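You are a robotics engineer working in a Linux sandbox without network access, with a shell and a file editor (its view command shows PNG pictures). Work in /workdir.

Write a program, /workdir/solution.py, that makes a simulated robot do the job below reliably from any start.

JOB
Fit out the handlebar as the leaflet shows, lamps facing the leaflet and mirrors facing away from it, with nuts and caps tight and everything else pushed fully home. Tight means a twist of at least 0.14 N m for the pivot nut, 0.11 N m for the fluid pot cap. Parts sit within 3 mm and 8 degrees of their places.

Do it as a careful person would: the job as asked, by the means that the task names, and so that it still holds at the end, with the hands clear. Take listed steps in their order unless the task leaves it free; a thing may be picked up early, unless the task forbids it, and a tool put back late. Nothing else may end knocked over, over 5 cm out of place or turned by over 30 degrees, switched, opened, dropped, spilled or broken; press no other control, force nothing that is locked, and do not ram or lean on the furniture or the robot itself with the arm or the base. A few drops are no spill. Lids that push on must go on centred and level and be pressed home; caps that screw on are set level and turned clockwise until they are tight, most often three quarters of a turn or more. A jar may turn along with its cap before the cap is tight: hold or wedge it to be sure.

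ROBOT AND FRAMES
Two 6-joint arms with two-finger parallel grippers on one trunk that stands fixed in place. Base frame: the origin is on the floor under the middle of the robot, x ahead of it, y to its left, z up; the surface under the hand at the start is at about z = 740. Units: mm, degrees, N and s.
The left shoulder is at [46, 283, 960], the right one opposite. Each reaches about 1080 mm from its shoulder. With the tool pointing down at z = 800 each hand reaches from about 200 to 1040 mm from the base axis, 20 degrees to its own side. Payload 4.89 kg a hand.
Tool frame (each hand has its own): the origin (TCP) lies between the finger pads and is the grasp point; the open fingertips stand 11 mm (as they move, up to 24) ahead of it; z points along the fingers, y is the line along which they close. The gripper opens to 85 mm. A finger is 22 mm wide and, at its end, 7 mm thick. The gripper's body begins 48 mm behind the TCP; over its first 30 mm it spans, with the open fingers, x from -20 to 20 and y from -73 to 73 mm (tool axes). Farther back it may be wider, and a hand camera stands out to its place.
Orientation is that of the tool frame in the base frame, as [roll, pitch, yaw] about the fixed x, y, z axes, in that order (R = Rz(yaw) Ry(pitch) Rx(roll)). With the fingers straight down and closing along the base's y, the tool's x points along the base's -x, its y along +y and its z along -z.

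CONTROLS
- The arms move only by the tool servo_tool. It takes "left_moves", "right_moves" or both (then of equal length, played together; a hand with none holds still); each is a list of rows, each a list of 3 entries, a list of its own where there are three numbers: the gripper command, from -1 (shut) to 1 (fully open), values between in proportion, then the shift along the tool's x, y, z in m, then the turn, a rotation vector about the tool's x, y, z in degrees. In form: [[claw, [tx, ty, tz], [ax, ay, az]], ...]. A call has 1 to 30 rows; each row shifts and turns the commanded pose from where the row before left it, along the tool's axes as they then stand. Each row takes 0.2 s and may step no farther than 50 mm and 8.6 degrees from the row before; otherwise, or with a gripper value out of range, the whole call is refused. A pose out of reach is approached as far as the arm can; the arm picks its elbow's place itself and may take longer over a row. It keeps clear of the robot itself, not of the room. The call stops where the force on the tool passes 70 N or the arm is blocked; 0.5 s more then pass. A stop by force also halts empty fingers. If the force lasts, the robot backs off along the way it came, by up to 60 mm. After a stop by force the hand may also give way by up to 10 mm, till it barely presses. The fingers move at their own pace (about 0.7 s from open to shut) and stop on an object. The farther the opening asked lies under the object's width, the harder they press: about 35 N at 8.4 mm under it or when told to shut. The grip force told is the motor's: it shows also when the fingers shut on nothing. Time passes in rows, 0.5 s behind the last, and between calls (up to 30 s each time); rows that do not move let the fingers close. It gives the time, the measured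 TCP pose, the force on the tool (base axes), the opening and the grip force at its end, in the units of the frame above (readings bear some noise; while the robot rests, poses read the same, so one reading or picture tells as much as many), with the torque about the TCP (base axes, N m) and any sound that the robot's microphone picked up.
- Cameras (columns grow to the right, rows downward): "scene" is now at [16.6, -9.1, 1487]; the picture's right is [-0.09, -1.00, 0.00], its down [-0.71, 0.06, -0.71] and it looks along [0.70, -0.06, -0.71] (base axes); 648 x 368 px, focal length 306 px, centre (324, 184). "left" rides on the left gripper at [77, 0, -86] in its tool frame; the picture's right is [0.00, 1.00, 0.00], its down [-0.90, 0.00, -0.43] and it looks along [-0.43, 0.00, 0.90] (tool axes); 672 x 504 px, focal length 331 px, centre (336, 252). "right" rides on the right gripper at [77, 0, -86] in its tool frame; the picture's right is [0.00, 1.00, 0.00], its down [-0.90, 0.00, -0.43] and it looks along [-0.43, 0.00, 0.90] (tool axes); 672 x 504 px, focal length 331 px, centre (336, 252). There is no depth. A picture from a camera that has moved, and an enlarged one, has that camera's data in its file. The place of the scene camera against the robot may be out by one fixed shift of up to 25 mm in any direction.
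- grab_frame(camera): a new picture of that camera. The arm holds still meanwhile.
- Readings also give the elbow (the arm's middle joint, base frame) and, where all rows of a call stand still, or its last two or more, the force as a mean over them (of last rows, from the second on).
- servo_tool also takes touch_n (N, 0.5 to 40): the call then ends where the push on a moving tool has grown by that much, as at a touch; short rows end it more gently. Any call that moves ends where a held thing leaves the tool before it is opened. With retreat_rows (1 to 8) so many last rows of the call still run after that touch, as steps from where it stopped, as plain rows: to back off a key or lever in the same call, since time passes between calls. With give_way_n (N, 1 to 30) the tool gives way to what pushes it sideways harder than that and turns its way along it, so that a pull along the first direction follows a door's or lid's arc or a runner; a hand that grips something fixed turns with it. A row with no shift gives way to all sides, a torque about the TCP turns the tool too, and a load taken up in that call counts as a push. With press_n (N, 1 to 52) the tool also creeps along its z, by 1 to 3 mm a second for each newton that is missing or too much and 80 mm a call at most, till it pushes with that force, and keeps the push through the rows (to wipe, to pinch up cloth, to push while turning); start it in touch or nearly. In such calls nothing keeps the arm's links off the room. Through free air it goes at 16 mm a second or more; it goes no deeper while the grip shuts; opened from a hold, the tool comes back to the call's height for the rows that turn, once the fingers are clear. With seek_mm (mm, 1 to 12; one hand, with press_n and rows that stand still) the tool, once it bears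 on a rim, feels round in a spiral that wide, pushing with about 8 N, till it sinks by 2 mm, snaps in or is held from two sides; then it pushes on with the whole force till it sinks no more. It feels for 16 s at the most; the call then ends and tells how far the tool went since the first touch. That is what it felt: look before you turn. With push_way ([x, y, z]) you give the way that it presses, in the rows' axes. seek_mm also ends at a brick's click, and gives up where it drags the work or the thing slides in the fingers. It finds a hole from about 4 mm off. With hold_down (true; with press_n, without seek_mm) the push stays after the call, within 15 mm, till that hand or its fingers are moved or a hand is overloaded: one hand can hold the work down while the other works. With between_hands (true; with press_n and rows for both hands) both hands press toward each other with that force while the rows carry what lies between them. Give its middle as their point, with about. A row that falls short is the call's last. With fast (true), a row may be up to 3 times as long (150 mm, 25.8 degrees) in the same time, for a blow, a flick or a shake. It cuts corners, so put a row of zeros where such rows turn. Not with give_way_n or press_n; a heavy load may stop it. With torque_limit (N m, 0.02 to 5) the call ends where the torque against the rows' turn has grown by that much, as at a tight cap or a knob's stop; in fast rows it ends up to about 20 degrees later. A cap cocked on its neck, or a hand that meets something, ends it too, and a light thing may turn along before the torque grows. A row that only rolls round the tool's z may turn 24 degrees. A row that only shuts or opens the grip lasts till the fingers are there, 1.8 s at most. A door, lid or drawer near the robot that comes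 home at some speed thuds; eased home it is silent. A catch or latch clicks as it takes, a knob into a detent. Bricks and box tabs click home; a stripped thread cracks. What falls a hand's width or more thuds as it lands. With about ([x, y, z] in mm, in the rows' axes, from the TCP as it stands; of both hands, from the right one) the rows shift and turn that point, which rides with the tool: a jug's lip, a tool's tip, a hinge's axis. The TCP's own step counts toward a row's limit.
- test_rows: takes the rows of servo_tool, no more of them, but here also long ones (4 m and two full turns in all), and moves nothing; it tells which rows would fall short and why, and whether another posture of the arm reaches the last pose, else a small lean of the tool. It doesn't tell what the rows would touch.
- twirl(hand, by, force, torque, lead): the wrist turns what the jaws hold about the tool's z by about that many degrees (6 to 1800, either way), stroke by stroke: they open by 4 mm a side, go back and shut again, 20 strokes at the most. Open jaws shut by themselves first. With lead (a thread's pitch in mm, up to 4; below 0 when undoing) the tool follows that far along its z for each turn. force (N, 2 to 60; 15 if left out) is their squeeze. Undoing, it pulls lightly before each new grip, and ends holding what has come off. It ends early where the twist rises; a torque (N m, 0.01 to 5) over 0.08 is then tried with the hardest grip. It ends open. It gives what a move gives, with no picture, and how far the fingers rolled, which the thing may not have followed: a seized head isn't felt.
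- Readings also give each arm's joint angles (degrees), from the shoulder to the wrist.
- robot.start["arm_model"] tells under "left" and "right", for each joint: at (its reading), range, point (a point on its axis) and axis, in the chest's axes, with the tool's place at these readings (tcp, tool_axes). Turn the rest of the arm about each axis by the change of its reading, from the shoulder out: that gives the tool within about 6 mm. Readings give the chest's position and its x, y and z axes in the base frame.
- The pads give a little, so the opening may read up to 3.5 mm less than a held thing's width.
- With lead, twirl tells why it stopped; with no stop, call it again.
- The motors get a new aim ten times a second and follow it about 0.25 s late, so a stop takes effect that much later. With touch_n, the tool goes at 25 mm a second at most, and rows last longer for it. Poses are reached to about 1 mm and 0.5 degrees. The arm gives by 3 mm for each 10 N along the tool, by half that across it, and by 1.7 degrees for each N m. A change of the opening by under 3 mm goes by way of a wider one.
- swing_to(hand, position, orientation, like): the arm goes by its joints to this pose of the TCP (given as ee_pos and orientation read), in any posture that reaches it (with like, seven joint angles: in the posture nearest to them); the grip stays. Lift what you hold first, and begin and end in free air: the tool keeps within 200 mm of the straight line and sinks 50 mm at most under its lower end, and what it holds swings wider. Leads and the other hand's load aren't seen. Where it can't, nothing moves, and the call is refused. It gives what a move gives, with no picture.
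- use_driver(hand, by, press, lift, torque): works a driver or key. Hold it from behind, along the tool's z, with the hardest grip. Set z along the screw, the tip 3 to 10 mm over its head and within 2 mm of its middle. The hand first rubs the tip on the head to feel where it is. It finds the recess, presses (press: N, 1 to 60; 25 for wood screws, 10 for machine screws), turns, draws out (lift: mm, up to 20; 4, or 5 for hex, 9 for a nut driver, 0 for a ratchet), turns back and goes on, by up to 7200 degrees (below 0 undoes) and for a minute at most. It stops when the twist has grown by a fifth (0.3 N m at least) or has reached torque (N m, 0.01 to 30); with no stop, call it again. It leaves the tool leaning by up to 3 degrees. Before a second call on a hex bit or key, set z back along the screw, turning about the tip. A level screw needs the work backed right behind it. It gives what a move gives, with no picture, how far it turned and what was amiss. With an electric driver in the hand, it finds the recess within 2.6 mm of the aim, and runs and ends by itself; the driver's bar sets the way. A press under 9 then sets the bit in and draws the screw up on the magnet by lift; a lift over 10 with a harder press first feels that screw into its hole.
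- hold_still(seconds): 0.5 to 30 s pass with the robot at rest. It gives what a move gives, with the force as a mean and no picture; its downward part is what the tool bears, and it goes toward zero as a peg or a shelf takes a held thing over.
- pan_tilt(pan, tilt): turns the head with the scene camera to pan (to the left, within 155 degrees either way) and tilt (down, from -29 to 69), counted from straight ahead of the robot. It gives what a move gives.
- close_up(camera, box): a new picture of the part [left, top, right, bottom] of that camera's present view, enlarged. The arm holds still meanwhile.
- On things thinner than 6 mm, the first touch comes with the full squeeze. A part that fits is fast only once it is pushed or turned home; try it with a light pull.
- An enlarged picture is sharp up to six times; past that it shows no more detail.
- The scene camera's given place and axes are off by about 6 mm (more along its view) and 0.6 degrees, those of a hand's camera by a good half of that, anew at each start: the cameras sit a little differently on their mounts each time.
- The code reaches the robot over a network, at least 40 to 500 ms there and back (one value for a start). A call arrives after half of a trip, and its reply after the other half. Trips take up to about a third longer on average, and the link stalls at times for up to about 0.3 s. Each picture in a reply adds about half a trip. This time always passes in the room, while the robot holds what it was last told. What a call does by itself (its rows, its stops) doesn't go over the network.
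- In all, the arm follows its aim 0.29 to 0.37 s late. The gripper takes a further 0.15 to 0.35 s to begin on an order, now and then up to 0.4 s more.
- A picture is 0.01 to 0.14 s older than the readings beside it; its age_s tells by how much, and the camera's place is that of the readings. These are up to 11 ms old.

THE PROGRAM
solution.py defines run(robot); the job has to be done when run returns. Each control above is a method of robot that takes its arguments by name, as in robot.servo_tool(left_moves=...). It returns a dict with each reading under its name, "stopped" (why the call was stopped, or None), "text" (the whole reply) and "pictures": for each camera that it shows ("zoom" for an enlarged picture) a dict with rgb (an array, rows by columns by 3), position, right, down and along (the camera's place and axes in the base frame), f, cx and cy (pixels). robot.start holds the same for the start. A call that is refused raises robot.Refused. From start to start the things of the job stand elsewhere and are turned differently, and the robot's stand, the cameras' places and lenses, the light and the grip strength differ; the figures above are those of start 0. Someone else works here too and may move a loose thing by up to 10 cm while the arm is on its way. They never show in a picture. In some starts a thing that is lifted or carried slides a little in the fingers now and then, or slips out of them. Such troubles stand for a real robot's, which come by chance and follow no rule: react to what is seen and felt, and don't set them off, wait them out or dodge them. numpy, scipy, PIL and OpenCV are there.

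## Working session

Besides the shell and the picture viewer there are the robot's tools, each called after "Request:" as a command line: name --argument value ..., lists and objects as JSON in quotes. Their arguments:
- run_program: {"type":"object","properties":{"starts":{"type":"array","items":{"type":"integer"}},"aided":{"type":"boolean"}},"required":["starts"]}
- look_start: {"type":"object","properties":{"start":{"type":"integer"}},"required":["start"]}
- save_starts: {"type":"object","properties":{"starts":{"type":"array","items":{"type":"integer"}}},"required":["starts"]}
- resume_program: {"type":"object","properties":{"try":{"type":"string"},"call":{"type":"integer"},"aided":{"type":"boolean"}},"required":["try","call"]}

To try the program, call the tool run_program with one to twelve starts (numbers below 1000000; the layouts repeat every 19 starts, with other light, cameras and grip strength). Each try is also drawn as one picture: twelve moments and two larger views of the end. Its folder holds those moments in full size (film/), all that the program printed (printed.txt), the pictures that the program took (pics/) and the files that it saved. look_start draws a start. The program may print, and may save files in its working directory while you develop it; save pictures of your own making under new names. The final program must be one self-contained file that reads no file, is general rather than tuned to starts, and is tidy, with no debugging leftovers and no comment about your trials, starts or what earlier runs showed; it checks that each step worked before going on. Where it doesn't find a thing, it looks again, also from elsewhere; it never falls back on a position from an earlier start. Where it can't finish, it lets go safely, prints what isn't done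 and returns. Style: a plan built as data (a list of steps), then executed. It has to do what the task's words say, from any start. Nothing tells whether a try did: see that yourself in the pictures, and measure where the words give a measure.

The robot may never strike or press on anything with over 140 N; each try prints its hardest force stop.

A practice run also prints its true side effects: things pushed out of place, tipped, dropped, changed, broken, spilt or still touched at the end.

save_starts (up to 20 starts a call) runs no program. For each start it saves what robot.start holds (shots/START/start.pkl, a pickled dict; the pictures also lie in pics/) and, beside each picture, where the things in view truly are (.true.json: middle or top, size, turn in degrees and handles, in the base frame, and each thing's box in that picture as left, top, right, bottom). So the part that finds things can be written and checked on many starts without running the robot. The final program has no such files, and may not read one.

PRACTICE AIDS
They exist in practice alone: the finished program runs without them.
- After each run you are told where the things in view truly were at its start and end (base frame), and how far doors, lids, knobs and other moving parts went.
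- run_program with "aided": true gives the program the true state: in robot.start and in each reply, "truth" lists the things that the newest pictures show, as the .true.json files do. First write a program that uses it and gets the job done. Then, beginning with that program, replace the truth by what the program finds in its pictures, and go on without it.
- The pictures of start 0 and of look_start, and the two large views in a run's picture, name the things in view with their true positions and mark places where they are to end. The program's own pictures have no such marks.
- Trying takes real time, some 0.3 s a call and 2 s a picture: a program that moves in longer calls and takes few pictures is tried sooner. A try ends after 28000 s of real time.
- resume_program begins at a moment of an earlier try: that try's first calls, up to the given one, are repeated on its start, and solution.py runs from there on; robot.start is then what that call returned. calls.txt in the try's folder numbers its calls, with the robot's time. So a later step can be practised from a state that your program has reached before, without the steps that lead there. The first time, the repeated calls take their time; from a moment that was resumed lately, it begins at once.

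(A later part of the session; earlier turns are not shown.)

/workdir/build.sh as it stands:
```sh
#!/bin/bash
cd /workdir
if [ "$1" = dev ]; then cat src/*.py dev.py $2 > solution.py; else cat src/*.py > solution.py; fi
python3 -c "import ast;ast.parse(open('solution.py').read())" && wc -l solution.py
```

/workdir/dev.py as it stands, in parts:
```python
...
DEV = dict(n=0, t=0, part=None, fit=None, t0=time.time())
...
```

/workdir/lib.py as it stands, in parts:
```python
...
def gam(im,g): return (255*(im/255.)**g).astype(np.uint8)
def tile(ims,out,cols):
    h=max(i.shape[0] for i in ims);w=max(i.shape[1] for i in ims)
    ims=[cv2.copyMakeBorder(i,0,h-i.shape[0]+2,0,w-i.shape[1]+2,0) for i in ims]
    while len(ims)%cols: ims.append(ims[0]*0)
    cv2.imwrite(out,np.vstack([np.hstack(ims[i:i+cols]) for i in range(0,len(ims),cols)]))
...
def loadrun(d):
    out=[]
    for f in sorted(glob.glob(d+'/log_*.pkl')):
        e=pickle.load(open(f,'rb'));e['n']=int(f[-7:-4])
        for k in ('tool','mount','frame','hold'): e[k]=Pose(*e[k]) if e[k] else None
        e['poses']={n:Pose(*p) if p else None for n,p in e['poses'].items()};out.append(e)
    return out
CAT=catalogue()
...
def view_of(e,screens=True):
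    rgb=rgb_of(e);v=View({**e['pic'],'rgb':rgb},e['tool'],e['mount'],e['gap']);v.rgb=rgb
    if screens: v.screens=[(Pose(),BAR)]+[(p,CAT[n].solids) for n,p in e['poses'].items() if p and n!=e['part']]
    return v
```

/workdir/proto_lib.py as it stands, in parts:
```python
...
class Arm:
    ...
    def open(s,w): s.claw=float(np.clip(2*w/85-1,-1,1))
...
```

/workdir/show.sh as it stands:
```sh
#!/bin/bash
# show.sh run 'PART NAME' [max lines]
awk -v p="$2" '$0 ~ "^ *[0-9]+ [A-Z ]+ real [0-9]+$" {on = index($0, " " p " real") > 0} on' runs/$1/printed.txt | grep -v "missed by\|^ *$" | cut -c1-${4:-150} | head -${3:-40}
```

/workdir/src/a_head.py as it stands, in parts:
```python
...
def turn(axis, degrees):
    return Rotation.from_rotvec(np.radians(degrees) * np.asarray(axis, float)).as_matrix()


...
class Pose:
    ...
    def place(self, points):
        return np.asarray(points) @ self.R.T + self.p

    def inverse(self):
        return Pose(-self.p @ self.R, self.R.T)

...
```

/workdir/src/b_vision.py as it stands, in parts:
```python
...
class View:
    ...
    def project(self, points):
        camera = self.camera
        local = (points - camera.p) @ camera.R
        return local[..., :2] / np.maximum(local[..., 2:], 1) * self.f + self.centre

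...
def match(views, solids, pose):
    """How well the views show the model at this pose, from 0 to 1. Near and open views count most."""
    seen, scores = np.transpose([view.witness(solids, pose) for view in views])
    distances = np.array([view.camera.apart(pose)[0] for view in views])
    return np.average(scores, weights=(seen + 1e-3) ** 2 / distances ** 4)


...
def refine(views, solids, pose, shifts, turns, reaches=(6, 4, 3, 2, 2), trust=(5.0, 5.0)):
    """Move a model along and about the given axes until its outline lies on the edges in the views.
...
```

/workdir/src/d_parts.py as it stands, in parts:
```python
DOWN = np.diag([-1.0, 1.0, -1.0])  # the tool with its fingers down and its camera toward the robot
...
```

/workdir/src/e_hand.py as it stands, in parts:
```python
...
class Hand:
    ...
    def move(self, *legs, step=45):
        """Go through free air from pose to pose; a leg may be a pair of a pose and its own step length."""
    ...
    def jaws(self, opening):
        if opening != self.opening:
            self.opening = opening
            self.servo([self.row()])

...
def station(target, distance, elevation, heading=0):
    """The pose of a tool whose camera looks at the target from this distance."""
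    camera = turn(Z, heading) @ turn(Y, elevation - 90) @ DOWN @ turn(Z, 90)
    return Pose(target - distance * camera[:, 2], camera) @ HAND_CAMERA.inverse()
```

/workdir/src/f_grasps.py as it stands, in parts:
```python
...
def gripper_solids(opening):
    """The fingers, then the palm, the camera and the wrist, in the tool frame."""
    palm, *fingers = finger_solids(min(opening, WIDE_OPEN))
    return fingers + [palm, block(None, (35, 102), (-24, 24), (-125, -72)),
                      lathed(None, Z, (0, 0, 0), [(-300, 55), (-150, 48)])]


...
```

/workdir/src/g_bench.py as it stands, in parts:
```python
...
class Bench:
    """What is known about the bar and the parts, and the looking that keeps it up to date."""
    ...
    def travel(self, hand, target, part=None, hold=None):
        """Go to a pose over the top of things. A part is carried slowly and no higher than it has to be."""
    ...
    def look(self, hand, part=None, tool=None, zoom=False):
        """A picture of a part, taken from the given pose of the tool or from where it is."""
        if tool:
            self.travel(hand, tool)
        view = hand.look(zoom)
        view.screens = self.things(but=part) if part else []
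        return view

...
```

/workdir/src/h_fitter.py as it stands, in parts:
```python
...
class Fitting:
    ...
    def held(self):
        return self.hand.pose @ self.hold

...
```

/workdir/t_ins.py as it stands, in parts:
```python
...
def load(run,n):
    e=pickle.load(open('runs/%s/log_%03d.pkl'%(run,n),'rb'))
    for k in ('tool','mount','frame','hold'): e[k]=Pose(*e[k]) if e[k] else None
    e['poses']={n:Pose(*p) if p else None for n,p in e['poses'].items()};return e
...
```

```bash
cd /workdir && ls runs | tail -12; ./show.sh 026_start107 'LEFT LEVER' 30 200; echo; ./show.sh 026_start108 'RIGHT LEVER' 30 200; cat t_v2.py; cat lib.py
```

```text
025_start22
025_start23
025_start26
025_start29
026_start100
026_start105
026_start106
026_start107
026_start108
026_start109
026_start110
026_start111
 398 LEFT LEVER real 596
 403    #41 sight true [659.0, 146.0, 755.0] 89.0 180 minus est [0.9, 0.4, -0.0]
 403    sighted left [-87.1, 114.2, -91.0] [0.0, 0.0, -1.5] grasp cost 0.0 lean 0 w 20.8 tilt 0 twist 91
 411    #42 note_looks true [659.0, 146.0, 755.0] 90.0 180 minus est [0.5, -0.3, 0.2]
 411    looks 0.89 [0.1, -0.4, -0.1] [1.7, 0.5, 0.4]
 414    picked gap 20.7
 418    #43 measure_hold true [755.0, 151.0, 865.0] 129.0 174 minus est [-45.0, -9.4, -10.8]
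 421    STOP stopped in row 4 (left hand): the held thing left the tool; the commanded pose is now the measured one [55.5, 127.0, 50.0] [127.3, 126.8, 0.1] 0.0
 421    feel [-0.3, -0.7, 27.0] F [0, -1, 1] gap 0.0 S
left lever: it is not between the fingers
 428    #44 sight true [757.0, 159.0, 861.0] 121.0 179 minus est [-42.0, -1.2, -5.8]
 428    sighted left [55.7, 127.3, 21.0] [-0.2, -0.3, -0.2] grasp cost 0.0 lean 0 w 20.8 tilt 0 twist 90
 436    #45 note_looks true [759.0, 159.0, 861.0] 123.0 179 minus est [-39.1, -1.2, -5.8]
 436    looks 0.08 [0.0, 0.2, -0.2] [-0.2, -0.1, -0.3]
 436    picked gap 20.7
 438    #46 measure_hold true [759.0, 159.0, 865.0] 123.0 175 minus est [-38.9, -2.3, -12.0]
 442    feel [-0.4, -0.2, 26.8] F [-1, 0, 2] gap 20.7 S
 457    seek [-2.8, 5.9, -1.0] F [0, 2, 2] gap 20.7 S
 458    press [-2.7, 5.8, -1.1] F [-4, 2, 16] gap 20.7 
 461    unload [-2.7, 5.9, -1.0] F [-1, 1, 2] gap 20.7 
 465    home? match 0.06 short -0.4
left lever: it is not to be seen at its home
 469    #48 sight true [766.0, 168.0, 855.0] 117.0 164 minus est [-33.0, 7.1, 15.0]
 469    sighted left [56.0, 128.0, -6.0] [0.0, 0.0, 0.0] grasp cost 0.0 lean 0 w 20.8 tilt 0 twist 89
 477    #49 note_looks true [764.0, 169.0, 857.0] 120.0 172 minus est [-34.8, 8.1, 17.2]
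 477    looks 0.08 [1.0, 0.9, -0.8] [-0.2, 0.1, 0.4]
 477    picked gap 18.8
 480    feel [-0.6, -0.2, 35.3] F [0, 0, -1] gap 18.2 
 480    #50 measure_hold true [763.0, 171.0, 880.0] 120.0 178 minus est [-35.5, 10.3, 5.0]
 483    feel [-0.6, -0.8, 17.6] F [1, 1, 3] gap 0.1 S

 435 RIGHT LEVER real 677
 446    #53 sight true [650.0, -236.0, 755.0] -90.0 0 minus est [-0.0, -0.1, -0.9]
 446    sighted right [-95.4, -123.3, -91.0] [0.0, 0.0, 1.2] grasp cost 0.0 lean 0 w 20.8 tilt 0 twist -91
 452    #54 note_looks true [650.0, -236.0, 755.0] -89.0 0 minus est [1.4, -0.2, -0.8]
 452    looks 0.64 [0.3, 1.7, -2.0] [3.4, -1.8, 0.9]
 455    picked gap 20.7
 459    #55 measure_hold true [753.0, -231.0, 864.0] -130.0 5 minus est [-46.8, 9.5, -13.5]
 461    feel [-1.0, 0.5, 29.5] F [-1, 0, -1] gap 0.0 S
right lever: it is not between the fingers
 469    #56 sight true [758.0, -239.0, 861.0] -121.0 1 minus est [-41.3, 1.1, -9.3]
 469    sighted right [55.0, -127.5, 23.5] [0.1, 0.0, 0.3] grasp cost 0.0 lean 0 w 20.8 tilt 0 twist -90
right lever: it is not between the fingers
 480    SEARCH right lever
 526    inspected #63 [18.0, -234.0, -79.0] -> None down  cpu 1
 541    inspected #69 [45.0, -191.0, -94.0] -> None down  cpu 2
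 590    inspected #76 [39.0, -216.0, -82.0] -> None down  cpu 3
 606    inspected #82 [14.0, -259.0, -79.0] -> None down  cpu 1
 640    inspected #89 [19.0, -146.0, -91.0] -> None down  cpu 14
 699    inspected #96 [11.0, -57.0, -79.0] -> [-44.5, -48.1, -91.6] [74.1, -65.0, 62.3] down [-0.99, -0.14, 0.04] cpu 24
right lever: the fingers cannot get at it
 699    SEARCH right lever
 775    inspected #103 [63.0, -258.0, -94.0] -> None down  cpu 18
 807    inspected #109 [35.0, -296.0, -82.0] -> None down  cpu 13
 866    inspected #116 [37.0, -217.0, -82.0] -> None down  cpu 3
 883    inspected #122 [14.0, -258.0, -79.0] -> None down  cpu 1
 930    inspected #129 [11.0, -57.0, -79.0] -> None down  cpu 22
 999    inspected #136 [-54.0, -29.0, -83.0] -> None down  cpu 23
1054    inspected #143 [15.0, -155.0, -81.0] -> None down  cpu 13
1081    inspected #149 [45.0, -103.0, -82.0] -> None down  cpu 22
1183    inspected #157 [212.0, -380.0, -94.0] -> None down  cpu 1
from lib import *
import sys
ims=[]
for a in sys.argv[1:]:
    run,n=a.split(':')
    e=pickle.load(open('runs/%s/log_%03d.pkl'%(run,int(n)),'rb'));im=gam(cv2.imdecode(e['jpg'],1),0.8)
    im=cv2.resize(im,(560,420));cv2.putText(im,'%s %s %s'%(a,e['tag'],e['part']),(3,14),0,.5,(255,0,255));ims.append(im)
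tile(ims,'pics/v.png',3 if len(ims)>4 else 2)
import glob,pickle
exec(''.join(open(f).read() for f in sorted(glob.glob('/workdir/src/*.py'))))
def loadlog(d): return [pickle.load(open(f,'rb')) for f in sorted(glob.glob(d+'/log_*.pkl'))]
def gam(im,g): return (255*(im/255.)**g).astype(np.uint8)
def tile(ims,out,cols):
    h=max(i.shape[0] for i in ims);w=max(i.shape[1] for i in ims)
    ims=[cv2.copyMakeBorder(i,0,h-i.shape[0]+2,0,w-i.shape[1]+2,0) for i in ims]
    while len(ims)%cols: ims.append(ims[0]*0)
    cv2.imwrite(out,np.vstack([np.hstack(ims[i:i+cols]) for i in range(0,len(ims),cols)]))
def mkview(e,mount,frame=Pose()):
    v=View(e['pic'],frame.inverse()@Pose(e['p'],e['R']),mount,e.get('gap',85));v.rgb=e['pic']['rgb'];return v
def overlay(v,solids,pose,size=330,label='',g=0.7,pad=10):
    o=v.outline(solids,pose,spacing=2.5);uv=v.project(o.points)
    if len(uv)==0: return np.zeros((size,size,3),np.uint8)
    c=(uv.max(0)+uv.min(0))/2;h=(uv.max(0)-uv.min(0)).max()/2+pad;s=size/2/h
    M=np.array([[s,0,size/2-.5-s*(c[0]-.5)],[0,s,size/2-.5-s*(c[1]-.5)]])
    im=cv2.warpAffine(gam(v.rgb[:,:,::-1],g),M,(size,size),flags=cv2.INTER_CUBIC)
    for q in uv[::max(1,int(1.6/s))]:
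        q=(q-c)*s+size/2;x,y=int(q[0]),int(q[1])
        if 0<=x<size and 0<=y<size: im[y:y+1+(size>400),x:x+1+(size>400)]=(0,255,0)
    cv2.putText(im,label,(3,12),0,.42,(255,0,255));return im
def fmt(P): return '%s %s'%(P.p.round(1).tolist(),np.degrees(Rotation.from_matrix(P.R).as_rotvec()).round(1).tolist())
def tune(fn,par,obs,reaches=(6,4,3,2,2),free=None,prior=3.0,verbose=True):
    """obs: list of (view,pose). fn(**par)->solids. returns tuned par"""
    par=dict(par);keys=list(free or par);x0=np.array([par[k] for k in keys],float)
    for reach in reaches:
        S=fn(**par);SS=[fn(**{**par,k:par[k]+0.2}) for k in keys];J=[];r=[];w=[]
        for v,P in obs:
            o=v.outline(S,P)
            if len(o.points)==0: continue
            off,cl=v.edges(o,reach*max(1,v.f/600));uv=v.project(o.points);sc=v.f/np.linalg.norm(P.p-v.camera.p)
            sup=lambda s:(v.project(P.place(s.points))@o.normals.T).max(0)
            H=np.array([sup(s) for s in S]);col=np.array([list(COLOURS).index(s.colour) if s.colour else -1 for s in S])
            own=np.argmin(abs(H-(uv*o.normals).sum(1))+1e3*(col[:,None]!=o.colours),0);i=np.arange(len(own))
            Jv=[]
            for S2 in SS:
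                H2=np.array([H[j] if s.points.shape==S[j].points.shape and np.allclose(s.points,S[j].points) else sup(s) for j,s in enumerate(S2)])
                Jv.append((H2-H)[own,i]/0.2)
            k=max(1,v.f/600);J.append(np.array(Jv).T/k);r.append(off/k);w.append(cl)
        J=np.vstack(J);r=np.concatenate(r);w=np.concatenate(w);x=np.array([par[k] for k in keys],float);d=np.zeros(len(keys))
        for s in (1,.5,.25,.25):
            W=w/(1+((r-J@d)/(s*reach))**2);A=J.T*W@J+np.eye(len(keys))/prior**2*3
            d=np.linalg.solve(A,J.T@(W*r)-(x-x0)/prior**2*3)
        for k,v_ in zip(keys,x+d): par[k]=float(v_)
    if verbose: print({k:round(par[k],1) for k in keys},'med',np.median(abs(r[w>.5])).round(2),'weak',[k for k,s in zip(keys,np.sqrt(np.diag(np.linalg.inv(A)))) if s>0.4])
    return par
def loadrun(d):
    out=[]
    for f in sorted(glob.glob(d+'/log_*.pkl')):
        e=pickle.load(open(f,'rb'));e['n']=int(f[-7:-4])
        for k in ('tool','mount','frame','hold'): e[k]=Pose(*e[k]) if e[k] else None
        e['poses']={n:Pose(*p) if p else None for n,p in e['poses'].items()};out.append(e)
    return out
CAT=catalogue()
def rgb_of(e): return cv2.imdecode(e['jpg'],1)[:,:,::-1].copy()
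def view_of(e,screens=True):
    rgb=rgb_of(e);v=View({**e['pic'],'rgb':rgb},e['tool'],e['mount'],e['gap']);v.rgb=rgb
    if screens: v.screens=[(Pose(),BAR)]+[(p,CAT[n].solids) for n,p in e['poses'].items() if p and n!=e['part']]
    return v
```

```bash
cd /workdir && ./show.sh 026_start105 'LEFT CAP' 24 200; echo; ./show.sh 026_start111 'RIGHT CAP' 24 200; head -5 runs/026_start105/calls.txt; ls runs/026_start105 | grep -v log_
```

```text
1220 LEFT CAP real 1686
1225    #83 sight true [638.0, -17.0, 747.0] -83.0 0 minus est [0.2, -0.4, -0.3]
1225    sighted left [-102.4, 22.9, -100.0] [0.0, 0.0, 60.1] grasp cost 0.0 lean 0 w 31.1 tilt 0 twist 29
left cap: the hand met something on the way to it
1239    #84 sight true [638.0, -17.0, 747.0] -83.0 0 minus est [0.4, 0.0, -0.3]
1239    sighted left [-102.1, 23.2, -100.0] [0.0, 0.0, 90.1] grasp cost 0.0 lean 0 w 31.1 tilt 0 twist 0
left cap: the hand met something on the way to it
1252    #85 sight true [638.0, -17.0, 747.0] -83.0 0 minus est [0.1, -0.3, -0.3]
1252    sighted left [-101.9, 23.1, -100.0] [0.0, 0.0, 60.0] grasp cost 0.0 lean 0 w 31.1 tilt 0 twist 30
left cap: the hand met something on the way to it
1265    #86 sight true [638.0, -17.0, 747.0] -83.0 0 minus est [-0.2, -0.2, -0.3]
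1265    sighted left [-102.0, 23.2, -100.0] [0.0, 0.0, 90.0] grasp cost 0.0 lean 0 w 31.1 tilt 0 twist 0
left cap: the hand met something on the way to it
1454 LEFT CAP real 1971
1466    #99 sight true [638.0, -17.0, 747.0] -83.0 0 minus est [-0.0, -0.3, -0.3]
1466    sighted left [-102.1, 23.2, -100.0] [0.0, 0.0, 59.9] grasp cost 0.0 lean 0 w 31.1 tilt 0 twist 30
left cap: the hand met something on the way to it
1479    #100 sight true [638.0, -17.0, 747.0] -83.0 0 minus est [0.1, -0.3, -0.3]
1479    sighted left [-102.1, 23.4, -100.0] [0.0, 0.0, 89.6] grasp cost 0.0 lean 0 w 31.1 tilt 0 twist 0
left cap: the hand met something on the way to it
1492    #101 sight true [638.0, -17.0, 747.0] -83.0 0 minus est [0.1, -0.5, -0.3]
1492    sighted left [-101.9, 23.1, -100.0] [0.0, 0.0, 59.8] grasp cost 0.0 lean 0 w 31.1 tilt 0 twist 30
left cap: the hand met something on the way to it
1505    #102 sight true [638.0, -17.0, 747.0] -83.0 0 minus est [-0.1, -0.2, -0.3]

1018 RIGHT CAP real 1431
1029    #66 sight true [634.0, -44.0, 747.0] -97.0 0 minus est [-0.1, -0.2, -0.2]
1029    sighted right [-105.4, -3.8, -100.0] [0.0, 0.0, -74.7] grasp cost 0.0 lean 0 w 31.1 tilt 0 twist -15
right cap: the hand met something on the way to it
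1040    #67 sight true [634.0, -44.0, 747.0] -97.0 0 minus est [-0.6, -0.0, -0.2]
1040    sighted right [-105.5, -3.7, -100.0] [-0.0, -0.0, -104.8] grasp cost 0.0 lean 0 w 31.1 tilt 0 twist 14
right cap: the hand met something on the way to it
1053    #68 sight true [634.0, -44.0, 747.0] -97.0 0 minus est [-0.5, -0.1, -0.2]
1053    sighted right [-105.6, -3.7, -100.0] [0.0, 0.0, -74.8] grasp cost 0.0 lean 0 w 31.1 tilt 0 twist -15
right cap: the hand met something on the way to it
1064    #69 sight true [634.0, -44.0, 747.0] -97.0 0 minus est [-0.4, -0.1, -0.2]
1064    sighted right [-105.6, -3.8, -100.0] [-0.0, -0.0, -104.5] grasp cost 0.0 lean 0 w 31.1 tilt 0 twist 14
right cap: the hand met something on the way to it
Stopped: a part would not go on
Not done: display, headlamp, left indicator, left mirror, right cap, right indicator, right mirror
1 4.6 s servo_tool
2 8.6 s servo_tool
3 8.8 s grab_frame
4 17.3 s servo_tool
5 17.6 s grab_frame
calls.txt
film
film.png
pics
printed.txt
solution.py
```

```bash
cd /workdir && timeout 100 python3 t_v2.py 026_start107:41 026_start107:42 026_start107:43 026_start108:53 026_start108:54 026_start108:55; awk '$2>1224 && $2<1255' runs/026_start105/calls.txt; awk '$2>400 && $2<425' runs/026_start107/calls.txt
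```

```text
295 1225.7 s servo_tool
296 1226.1 s grab_frame
297 1229.4 s servo_tool
298 1232.3 s servo_tool
299 1235.2 s servo_tool
300 1239.4 s servo_tool
301 1239.7 s grab_frame
302 1242.7 s servo_tool
303 1245.4 s servo_tool
304 1248.2 s servo_tool
305 1252.5 s servo_tool
306 1252.8 s grab_frame
141 403.3 s servo_tool
142 403.6 s grab_frame
143 406.8 s servo_tool
144 409.6 s servo_tool
145 411.1 s servo_tool
146 411.4 s grab_frame
147 414.4 s servo_tool
148 418.6 s servo_tool
149 418.9 s grab_frame
150 421.0 s servo_tool
151 422.8 s servo_tool
```

View /workdir/pics/v.png

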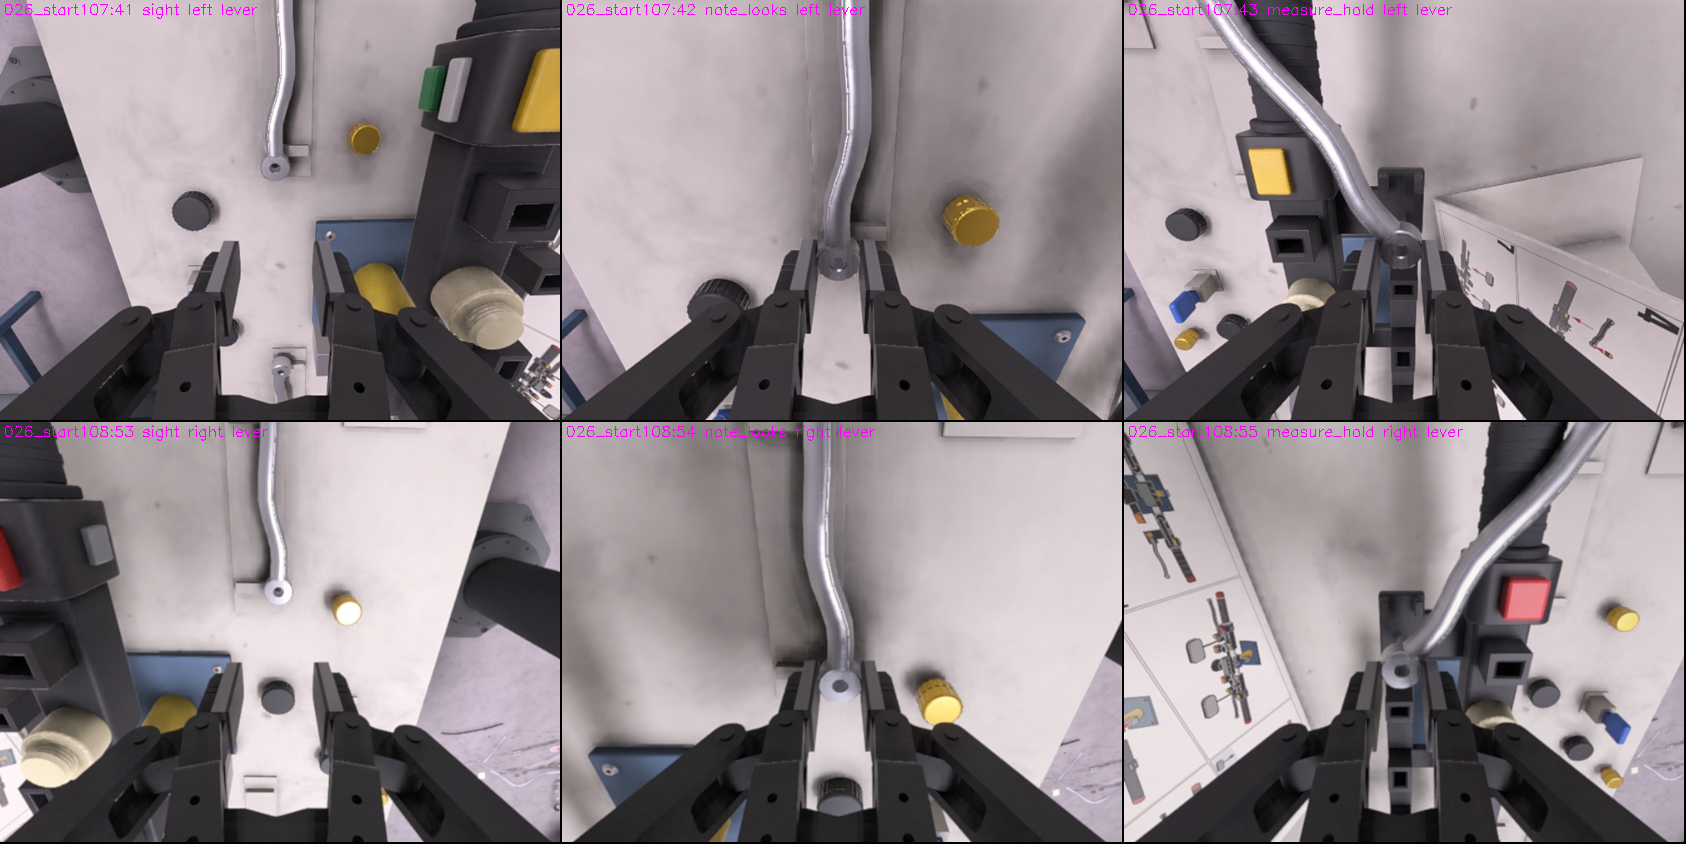

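```bash
cd /workdir && for d in runs/02[0-6]_*; do for p in 'LEFT LEVER' 'RIGHT LEVER'; do r=$(basename $d); ./show.sh $r "$p" 12 150 | grep -m1 "measure_hold true" | sed "s/^/$r ${p:0:1} /"; done; done | awk '{$3="";$4="";$5="";$6="";print}'; grep -l "SLID" runs/02[0-6]_*/printed.txt | while read f; do awk -v f=$f '/^ *[0-9]+ [A-Z ]+ real/{p=$0} /SLID/{print f, p, $0}' $f; done | sed 's/runs\///; s/\/printed.txt//; s/real [0-9]*//' | cut -c1-120
```

```text
022_start58 L     [799.0, 161.0, 876.0] 92.0 180 minus est [-1.0, -0.1, 0.6]
022_start58 R     [798.0, -243.0, 876.0] -91.0 1 minus est [-0.1, -0.6, 0.2]
022_start59 L     [801.0, 163.0, 877.0] 91.0 180 minus est [-0.4, 0.9, 0.7]
022_start59 R     [800.0, -240.0, 876.0] -92.0 0 minus est [0.1, -0.1, 0.3]
022_start61 L     [799.0, 162.0, 877.0] 91.0 179 minus est [0.4, 0.7, -0.9]
022_start61 R     [800.0, -240.0, 877.0] -92.0 0 minus est [0.3, 0.7, -0.1]
022_start69 L     [799.0, 162.0, 877.0] 91.0 180 minus est [-0.1, 0.9, 0.8]
022_start69 R     [798.0, -241.0, 874.0] -91.0 1 minus est [-0.1, -0.4, -1.0]
024_start22 R     [799.0, -241.0, 877.0] -91.0 0 minus est [0.3, -0.2, -1.0]
024_start26 L     [800.0, 162.0, 876.0] 91.0 180 minus est [-0.3, 1.4, -0.7]
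024_start28 L     [800.0, 161.0, 874.0] 92.0 179 minus est [-0.4, -0.1, 0.1]
024_start28 R     [801.0, -239.0, 876.0] -91.0 0 minus est [-0.4, 0.2, 0.3]
025_start29 R     [634.0, -47.0, 956.0] -12.0 46 minus est [-0.5, -0.4, -0.7]
026_start100 L     [800.0, 159.0, 877.0] 91.0 180 minus est [0.6, -0.1, 0.5]
026_start100 R     [799.0, -241.0, 868.0] -91.0 7 minus est [0.2, 0.4, -8.0]
026_start105 L     [801.0, 161.0, 876.0] 90.0 180 minus est [1.1, -0.0, -0.9]
026_start105 R     [633.0, -40.0, 959.0] -1.0 45 minus est [-0.2, -0.2, 0.7]
026_start106 L     [800.0, 161.0, 876.0] 91.0 180 minus est [0.2, -0.1, -0.1]
026_start106 R     [800.0, -241.0, 876.0] -91.0 0 minus est [0.4, 0.7, 0.4]
026_start107 L     [755.0, 151.0, 865.0] 129.0 174 minus est [-45.0, -9.4, -10.8]
026_start107 R     [799.0, -240.0, 874.0] -92.0 1 minus est [-0.5, -0.2, -0.8]
026_start108 L     [800.0, 158.0, 858.0] 90.0 164 minus est [1.2, -2.9, -19.0]
026_start108 R     [753.0, -231.0, 864.0] -130.0 5 minus est [-46.8, 9.5, -13.5]
026_start109 L     [800.0, 160.0, 876.0] 91.0 180 minus est [-0.2, -0.1, -0.4]
026_start109 R     [801.0, -241.0, 876.0] -92.0 0 minus est [0.0, 0.6, 0.5]
026_start110 L     [799.0, 161.0, 876.0] 92.0 180 minus est [-0.7, 0.5, 0.0]
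026_start110 R     [800.0, -240.0, 876.0] -91.0 0 minus est [0.7, 0.6, -0.2]
026_start111 L     [801.0, 161.0, 875.0] 91.0 180 minus est [0.3, 0.7, -0.7]
026_start111 R     [801.0, -239.0, 877.0] -91.0 0 minus est [-0.1, 0.4, -0.4]
022_start69  996 RIGHT CAP  1251    SLID [0.1, -0.0, -1.1] [0.0, -0.2, -0.0]
024_start10   91 RIGHT SWITCH POD   134    SLID [0.1, -0.0, 5.7] [-0.0, 0.1, 0.0]
024_start10 1543 HEADLAMP  1575    SLID [0.5, -0.0, 2.7] [0.0, -0.4, 0.0]
024_start25 2027 RIGHT INDICATOR  2049    SLID [0.3, -0.0, 1.9] [0.0, -0.2, -0.0]
024_start26  979 LEFT INDICATOR  1210    SLID [-1.1, -0.0, -0.1] [-0.0, 0.7, -0.0]
```

```bash
cd /workdir && cat > ex.py <<'EOF'

def run(robot):
    b=Bench(robot);L,R=b.hands[1],b.hands[-1]
    DEV['bench']=b
    P=Pose((-150,120,40),DOWN)
    b.travel(L,P)
    L.jaws(45)
    for n,(tw,el,hd) in enumerate(((0,15,90),(90,15,90),(-90,15,90))):
        L.move(Pose(P.p,turn(Z,tw)@DOWN))
        R.move(station(P.p+Z*110,330,el,hd))
        R.look()
        pickle.dump((L.pose.p,L.pose.R,L.gap),open('other_%d.pkl'%n,'wb'))
EOF
./build.sh dev ex.py
```

```text
1682 solution.py
```

Request:
run_program --starts '[0]' --aided true

```text
start 0: the program ran to its end; ended at 24 s after 11 calls; force stops 0; side effects: none; picture: runs/027_start0/film.png
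truly, at the start (base frame, mm): ribbed grip middle [579.0, 258.0, 764.0], turned 180.0 degrees; brake lever middle [660.0, 148.0, 755.0], turned 90.0 degrees; ribbed grip middle [579.0, -338.0, 764.0], turned 0.0 degrees; brake lever middle [651.0, -228.0, 755.0], turned -94.0 degrees; bar-end weight middle [580.0, 376.0, 764.0], turned -180.0 degrees; yellow-button switch pod middle [551.0, 126.0, 764.0], turned -167.0 degrees; bar-end weight middle [580.0, -456.0, 764.0], turned 0.0 degrees; red-button switch pod middle [551.0, -198.0, 766.0], turned -4.0 degrees; handlebar mirror middle [846.0, 340.0, 836.0], turned -90.0 degrees; pivot nut middle [535.0, 5.0, 750.0], turned -73.0 degrees; fluid pot cap middle [635.0, -47.0, 747.0], turned -87.0 degrees; indicator lamp middle [659.0, 388.0, 770.0], turned -90.0 degrees; handlebar mirror middle [846.0, -420.0, 836.0], turned -90.0 degrees; pivot nut middle [634.0, -103.0, 750.0], turned -88.0 degrees; fluid pot cap middle [612.0, 21.0, 747.0], turned -64.0 degrees; indicator lamp middle [659.0, -468.0, 770.0], turned -90.0 degrees
truly, at the end (base frame, mm): ribbed grip middle [579.0, 258.0, 764.0], turned 180.0 degrees; brake lever middle [660.0, 148.0, 755.0], turned 90.0 degrees; ribbed grip middle [579.0, -338.0, 764.0], turned 0.0 degrees; brake lever middle [651.0, -228.0, 755.0], turned -94.0 degrees; bar-end weight middle [580.0, 376.0, 764.0], turned -180.0 degrees; yellow-button switch pod middle [551.0, 126.0, 764.0], turned -167.0 degrees; bar-end weight middle [580.0, -456.0, 764.0], turned 0.0 degrees; red-button switch pod middle [551.0, -198.0, 766.0], turned -4.0 degrees; handlebar mirror middle [846.0, 340.0, 836.0], turned -90.0 degrees; pivot nut middle [535.0, 5.0, 750.0], turned -73.0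 degrees; fluid pot cap middle [635.0, -47.0, 747.0], turned -87.0 degrees; indicator lamp middle [659.0, 388.0, 770.0], turned -90.0 degrees; handlebar mirror middle [846.0, -420.0, 836.0], turned -90.0 degrees; pivot nut middle [634.0, -103.0, 750.0], turned -88.0 degrees; fluid pot cap middle [612.0, 21.0, 747.0], turned -64.0 degrees; indicator lamp middle [659.0, -468.0, 770.0], turned -90.0 degrees
```

```bash
cd /workdir && cat > t_grip.py <<'EOF'
from lib import *
L=loadrun('runs/027_start0');ims=[]
for n,e in enumerate(L):
    p,R,gap=pickle.load(open('runs/027_start0/other_%d.pkl'%n,'rb'));T=Pose(p,R)
    v=view_of(e,False);im=cv2.resize(gam(v.rgb[:,:,::-1],0.6),None,fx=2,fy=2,interpolation=cv2.INTER_CUBIC)
    for s in gripper_solids(gap):
        h=cv2.convexHull((v.project(T.place(s.points))*2).astype(np.int32));cv2.polylines(im,[h],True,(0,255,0),1)
    ims.append(im[100:850,370:970])
tile(ims,'pics/v.png',3)
EOF
timeout 100 python3 t_grip.py
```

```text
(no output)
```

View /workdir/pics/v.png

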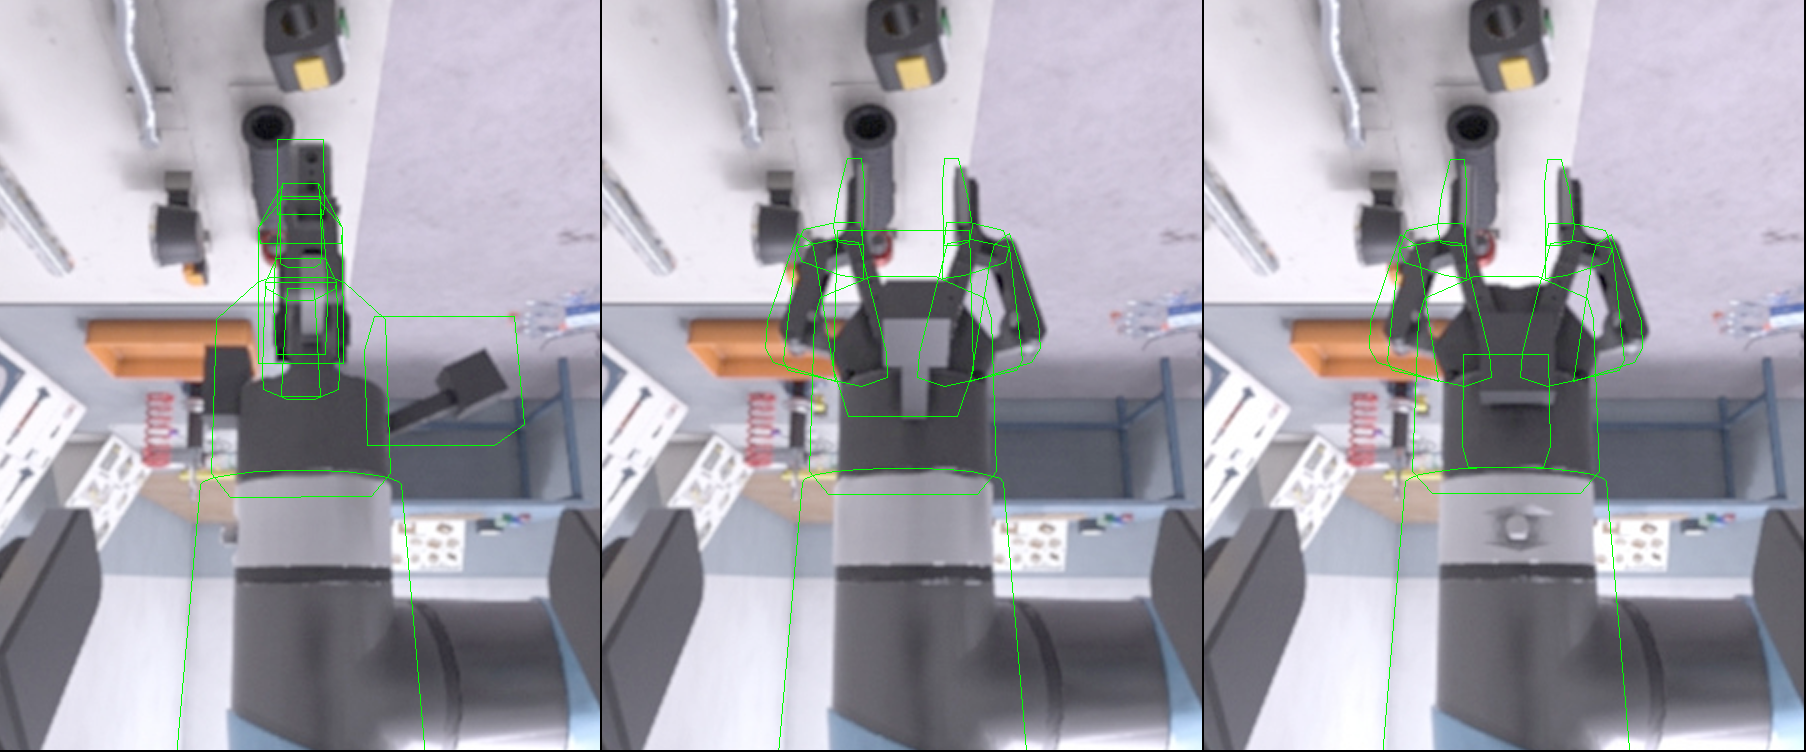

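```bash
cd /workdir && ./show.sh 026_start107 'LEFT LEVER' 75 170 | tail -n +31; ./show.sh 026_start108 'LEFT LEVER' 30 150; cat plib.py t_rand.py ed.py
```

```text
left lever: it is not between the fingers
 490    #51 sight true [777.0, 238.0, 746.0] 109.0 0 minus est [-21.5, 77.8, -111.4]
 490    sighted left [55.4, 127.2, 11.6] [-0.2, -0.2, -0.0] grasp cost 0.0 lean 0 w 20.8 tilt 0 twist 90
left lever: it is not between the fingers
 503    SEARCH left lever
 551    inspected #58 [39.0, 269.0, -84.0] -> [66.5, 210.5, -88.8] [-30.7, 177.4, 0.0] down [0.0, -0.0, 1.0] cpu 26
left lever: the fingers cannot get at it
 551    SEARCH left lever
 631    inspected #65 [40.0, 268.0, -84.0] -> [66.4, 210.8, -88.7] [-30.7, 177.4, 0.0] down [0.0, -0.0, 1.0] cpu 24
left lever: the fingers cannot get at it
 631    SEARCH left lever
 708    inspected #72 [40.0, 269.0, -84.0] -> [66.7, 210.5, -88.6] [-30.7, 177.4, 0.0] down [0.0, -0.0, 1.0] cpu 25
left lever: the fingers cannot get at it
 708    SEARCH left lever
 787    inspected #79 [40.0, 269.0, -84.0] -> [66.4, 210.8, -88.3] [-30.8, 177.3, 0.0] down [0.0, -0.0, 1.0] cpu 25
left lever: the fingers cannot get at it
 868 LEFT LEVER real 1326
 868    SEARCH left lever
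 922    inspected #90 [40.0, 269.0, -84.0] -> [66.4, 210.6, -88.4] [-30.7, 177.4, 0.0] down [0.0, -0.0, 1.0] cpu 26
left lever: the fingers cannot get at it
 922    SEARCH left lever
1001    inspected #97 [39.0, 270.0, -84.0] -> [66.8, 210.5, -89.4] [-30.6, 177.4, 0.0] down [0.0, -0.0, 1.0] cpu 24
left lever: the fingers cannot get at it
1001    SEARCH left lever
1078    inspected #104 [40.0, 269.0, -84.0] -> [66.6, 210.7, -89.1] [-30.9, 177.3, 0.0] down [0.0, -0.0, 1.0] cpu 24
left lever: the fingers cannot get at it
1078    SEARCH left lever
1156    inspected #111 [40.0, 269.0, -84.0] -> [66.3, 210.4, -88.6] [-30.6, 177.4, 0.0] down [0.0, -0.0, 1.0] cpu 23
left lever: the fingers cannot get at it
Stopped: a part would not go on
Not done: key, display, headlamp, left lever, left nut, left cap, left indicator, left mirror, right nut, right cap, right indicator, right mirror
 400 LEFT LEVER real 625
 404    #49 sight true [660.0, 148.0, 755.0] 90.0 180 minus est [0.3, 0.3, -0.1]
 404    sighted left [-84.3, 115.9, -91.0] [0.0, 0.0, -0.4] grasp cost 0.0 lean 0 w 20.8 tilt 0 twist 90
 411    #50 note_looks true [660.0, 148.0, 755.0] 90.0 180 minus est [1.6, -0.2, 0.1]
 411    looks 0.92 [0.4, 0.0, -0.0] [1.2, -0.1, -0.2]
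 414    picked gap 20.8
 418    #51 measure_hold true [800.0, 158.0, 858.0] 90.0 164 minus est [1.2, -2.9, -19.0]
 421    feel [0.5, 0.4, 12.6] F [1, 0, 0] gap 20.8 S
 428    seek [0.9, 0.7, -2.1] F [1, 0, 2] gap 20.8 S
 429    press [0.8, 0.7, -2.1] F [-3, 1, 17] gap 20.8 
 431    unload [1.1, 0.8, -2.0] F [-2, 1, 3] gap 20.8 
 435    home? match 0.89 short -0.0
"""offline planner simulation"""
from lib import *
from t_grasp0 import truth_parts,ORDER
import time,types
S0=pickle.load(open('/workdir/shots/0/start.pkl','rb'))
def mkbench(st):
    b=Bench(types.SimpleNamespace(start=S0))
    for h in b.hands.values(): h.frame=Pose((740,-40,840));h.read(S0);h.aim=Pose((-220,480*h.side,260),outward(h.side));h.move=types.MethodType(fake_move,h)
    T=truth_parts(st)
    for n,p in b.parts.items():
        p.pose=T[n].pose
        if p.pose: b.note_place(p)
    return b
def fake_move(h,*legs,step=45):
    for leg in legs:
        t=leg[0] if isinstance(leg,tuple) else leg
        h.aim=h.pose=t
def advance(b,name):
    for n in ORDER[:ORDER.index(name)]: b.parts[n].pose=b.parts[n].home
def simulate(b,p,log):
    """returns True if the planner gets it home"""
    for _ in range(5):
        c=b.planner(p).choose_grasp([])
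        if not c: raise Trouble('no grasp')
        _,h,g,p.pose=c;b.call(h.side);tool=p.pose@g.entry;h.opening=g.width+SPARE
        log.append('%s c%d l%d t%d w%d'%(h.name[0],g.cost,g.lean,tilt(tool.R),twist(tool.R)))
        b.travel(h,tool@LOOK);h.aim=tool@BACK+LIFT*Z;h.opening=0;h.gap=g.width;hold=g.tool.inverse()
        if h.side!=p.side:
            _,P,k=b.planner(p).meeting(g);p.pose=None;b.travel(h,P@g.tool,p,hold);o=b.hands[p.side];o.opening=k.width+SPARE;b.travel(o,P@k.tool@LOOK)
            log.append('meet c%d t%d/%d w%d/%d'%(k.cost,tilt((P@g.tool).R),tilt((P@k.tool).R),twist((P@g.tool).R),twist((P@k.tool).R)))
            h.aim=P@g.tool@LOOK;h.opening=85;b.park(h.side);h,g,hold=o,k,k.tool.inverse();h.aim=P@k.tool;h.opening=0;h.gap=g.width
        if b.planner(p).can_fit(g):
            b.travel(h,(p.home-p.way*(p.run+HOVER))@g.tool,p,hold);log.append('fit');h.aim=p.home@g.tool@LOOK;h.opening=g.width+LET_GO;p.pose=p.home;return True
        p.pose=h.aim@hold;P=b.free_place(p,g);b.travel(h,P@g.tool+LIFT*Z,p,hold);h.aim=P@g.tool@LOOK;h.opening=85
        p.pose=P-Z*(P.place(p.points)[:,2].min()-TABLE);log.append('lay %s'%P.place(p.middle)[:2].round().tolist())
    return False
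from plib import *
import sys,random
mode,seed,N=sys.argv[1],int(sys.argv[2]),int(sys.argv[3]);names=sys.argv[4:] or None
rng=random.Random(seed);tot=good=0
POST=[(Pose(),[BAR[1],BAR[4]])]
for i in range(N):
    st=rng.randrange(19);b=mkbench(st)
    n=rng.choice([x for x in ORDER if (mode=='drop' or not b.parts[x].on_stand) and (not names or any(k in x for k in names))]);advance(b,n);p=b.parts[n]
    if not p.pose: continue
    for _ in range(100):
        a=rng.uniform(0,6.28);r=rng.uniform(30,100) if mode=='move' else rng.uniform(0,60);d=np.array([r*np.cos(a),r*np.sin(a),0])
        if mode=='move': P=Pose(p.pose.p+d,turn(Z,rng.uniform(-30,30))@p.pose.R);k=-1
        else:
            k=rng.randrange(len(p.rests));P=Pose(p.pose.place(p.middle)*(1,1,0)+d,turn(Z,rng.uniform(0,360)))@p.rests[k]
        sk=P.place(p.skin)
        if room(sk,b.things(but=p),4)>3 and sk[:,0].min()>-240 and (mode=='drop' or room(sk,b.stands,2)>1): break
    else: continue
    p.pose=P;log=[];t=time.time();desc='%d st%d %s mid %s down %s'%(i,st,n,P.place(p.middle)[:2].round().tolist(),(-P.R[2]).round(1).tolist())
    try: ok=simulate(b,p,log)
    except Trouble as e: ok=False;log.append(str(e))
    tot+=1;good+=ok
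    if not ok or len(log)>2 and mode=='move' or len(log)>4 or names: print('OK ' if ok else 'BAD',desc,log,'%.0fs'%(time.time()-t),flush=True)
    if not ok: pickle.dump((st,n,P.p,P.R),open('/tmp/bad_%s_%d_%d.pkl'%(mode,seed,i),'wb'))
print(good,'of',tot)
def edit(path, pairs):
    s=open(path).read()
    for p in pairs:
        if len(p)==2:
            assert s.count(p[0])==1,(path,p[0],s.count(p[0])); s=s.replace(p[0],p[1])
        else:
            i=s.index(p[0]); j=s.index(p[1],i) if p[1] else len(s); s=s[:i]+p[2]+s[j:]
    open(path,'w').write(s)
```

```bash
cd /workdir && grep -H "left the tool" runs/0*/printed.txt | grep -v "^runs/025" | sed 's/runs\///; s/\/printed.txt//; s/STOP stopped in //; s/: the held thing left the tool; the commanded pose is now the measured one//' | cut -c1-140; cat > t_inhand.py <<'EOF'
from lib import *
import sys,collections
res=collections.defaultdict(list)
for d in sorted(glob.glob('runs/026_*')+glob.glob('runs/022_*')):
    first=None
    for f in sorted(glob.glob(d+'/log_*.pkl'))[:130]:
        e=pickle.load(open(f,'rb'))
        if e['tag'] not in('note_looks','measure_hold') or not e['hold']: continue
        for k in ('tool','mount','frame','hold'): e[k]=Pose(*e[k]) if e[k] else None
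        e['poses']={n:Pose(*p) if p else None for n,p in e['poses'].items()}
        v=view_of(e);S=CAT[e['part']].solids;held=e['tool']@e['hold']
        if e['tag']=='note_looks':
            seen=refine([v],S,held,np.eye(3),np.eye(3),(4,3,2),(2,2));first=(e['part'],held.inverse()@seen,match([v],S,seen))
        elif first and first[0]==e['part']:
            res[e['part'].split()[-1]].append((first[2],match([v],S,held@first[1]),d[-8:]+':'+f[-7:-4]))
for k,r in res.items():
    a=np.array([x[:2] for x in r]);print(k,len(r),'before',np.percentile(a[:,0],[0,10,50]).round(2),'after',np.percentile(a[:,1],[0,10,50]).round(2),[(round(x[0],2),round(x[1],2),x[2]) for x in sorted(r,key=lambda x:x[1])[:3]])
EOF
timeout 500 python3 t_inhand.py
```

```text
016_start29: 345    row 9 (left hand) [-84.2, 113.7, 4.2] [-127.2, -127.3, -0.1] 0.0
016_start29:left lever: stopped in row 9 (left hand)
016_start29: 557    row 1 (right hand) [-156.8, -123.2, 6.5] [85.7, 111.8, 52.0] 0.1
016_start29:right lever: stopped in row 1 (right hand)
018_start29: 558    row 17 (right hand) [-157.8, -188.0, -45.4] [-100.4, 96.0, -48.3] 0.2
018_start29:right lever: stopped in row 17 (right hand)
024_start10: 869    row 8 (left hand) [-118.5, -42.6, 38.7] [78.4, 146.7, -9.9] 0.0
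024_start10:key: stopped in row 8 (left hand)
024_start25:1127    row 9 (left hand) [-83.3, 114.9, 7.0] [127.4, 126.3, -0.4] 0.1
024_start25:left lever: stopped in row 9 (left hand)
026_start105: 152    row 9 (right hand) [0.1, -301.6, 11.7] [127.0, -127.5, 0.8] 22.0
026_start107: 421    row 4 (left hand) [55.5, 127.0, 50.0] [127.3, 126.8, 0.1] 0.0
026_start108: 181    row 9 (left hand) [-141.5, 152.5, 0.9] [-122.5, -131.6, -0.1] 0.0
026_start108:left switch pod: stopped in row 9 (left hand)
pod 17 before [0.73 0.82 0.88] after [0.72 0.77 0.84] [(np.float64(0.73), np.float64(0.72), 'start107:019'), (np.float64(0.83), np.float64(0.75), 'start109:018'), (np.float64(0.89), np.float64(0.79), 'start105:029')]
grip 16 before [0.8  0.84 0.89] after [0.92 0.93 0.95] [(np.float64(0.88), np.float64(0.92), 'start100:026'), (np.float64(0.89), np.float64(0.92), 'start107:031'), (np.float64(0.85), np.float64(0.94), 'start105:041')]
weight 16 before [0.84 0.87 0.92] after [0.72 0.78 0.84] [(np.float64(0.84), np.float64(0.72), 'start106:038'), (np.float64(0.88), np.float64(0.78), 'start110:034'), (np.float64(0.88), np.float64(0.79), 'start105:045')]
lever 19 before [0.07 0.47 0.88] after [0.05 0.1  0.75] [(np.float64(0.07), np.float64(0.05), 'start107:050'), (np.float64(0.08), np.float64(0.08), 'start107:046'), (np.float64(0.57), np.float64(0.1), 'start108:055')]
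nut 12 before [0.76 0.78 0.94] after [0.8  0.82 0.9 ] [(np.float64(0.78), np.float64(0.8), 'start109:050'), (np.float64(0.8), np.float64(0.82), 'start106:050'), (np.float64(0.76), np.float64(0.84), 'start111:050')]
key 6 before [0.54 0.55 0.58] after [0.44 0.45 0.47] [(np.float64(0.61), np.float64(0.44), 'start109:060'), (np.float64(0.58), np.float64(0.45), 'start105:081'), (np.float64(0.56), np.float64(0.46), 'start100:060')]
cap 10 before [0.78 0.79 0.88] after [0.57 0.58 0.68] [(np.float64(0.82), np.float64(0.57), 'start109:068'), (np.float64(0.84), np.float64(0.58), 'start106:068'), (np.float64(0.8), np.float64(0.6), 'start105:097')]
display 4 before [0.76 0.76 0.77] after [0.72 0.72 0.75] [(np.float64(0.77), np.float64(0.72), 'start106:072'), (np.float64(0.83), np.float64(0.74), 'start109:072'), (np.float64(0.76), np.float64(0.75), 'start100:072')]
indicator 8 before [0.86 0.87 0.89] after [0.7  0.7  0.74] [(np.float64(0.87), np.float64(0.7), 'start106:080'), (np.float64(0.9), np.float64(0.7), 'start109:080'), (np.float64(0.89), np.float64(0.72), 'start100:080')]
headlamp 4 before [0.77 0.77 0.78] after [0.66 0.67 0.71] [(np.float64(0.77), np.float64(0.66), 'start100:084'), (np.float64(0.79), np.float64(0.68), 'start110:084'), (np.float64(0.77), np.float64(0.73), 'start109:084')]
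mirror 8 before [0.47 0.49 0.53] after [0.48 0.49 0.53] [(np.float64(0.47), np.float64(0.48), 'start106:092'), (np.float64(0.5), np.float64(0.49), 'start109:088'), (np.float64(0.53), np.float64(0.53), 'start106:088')]
```

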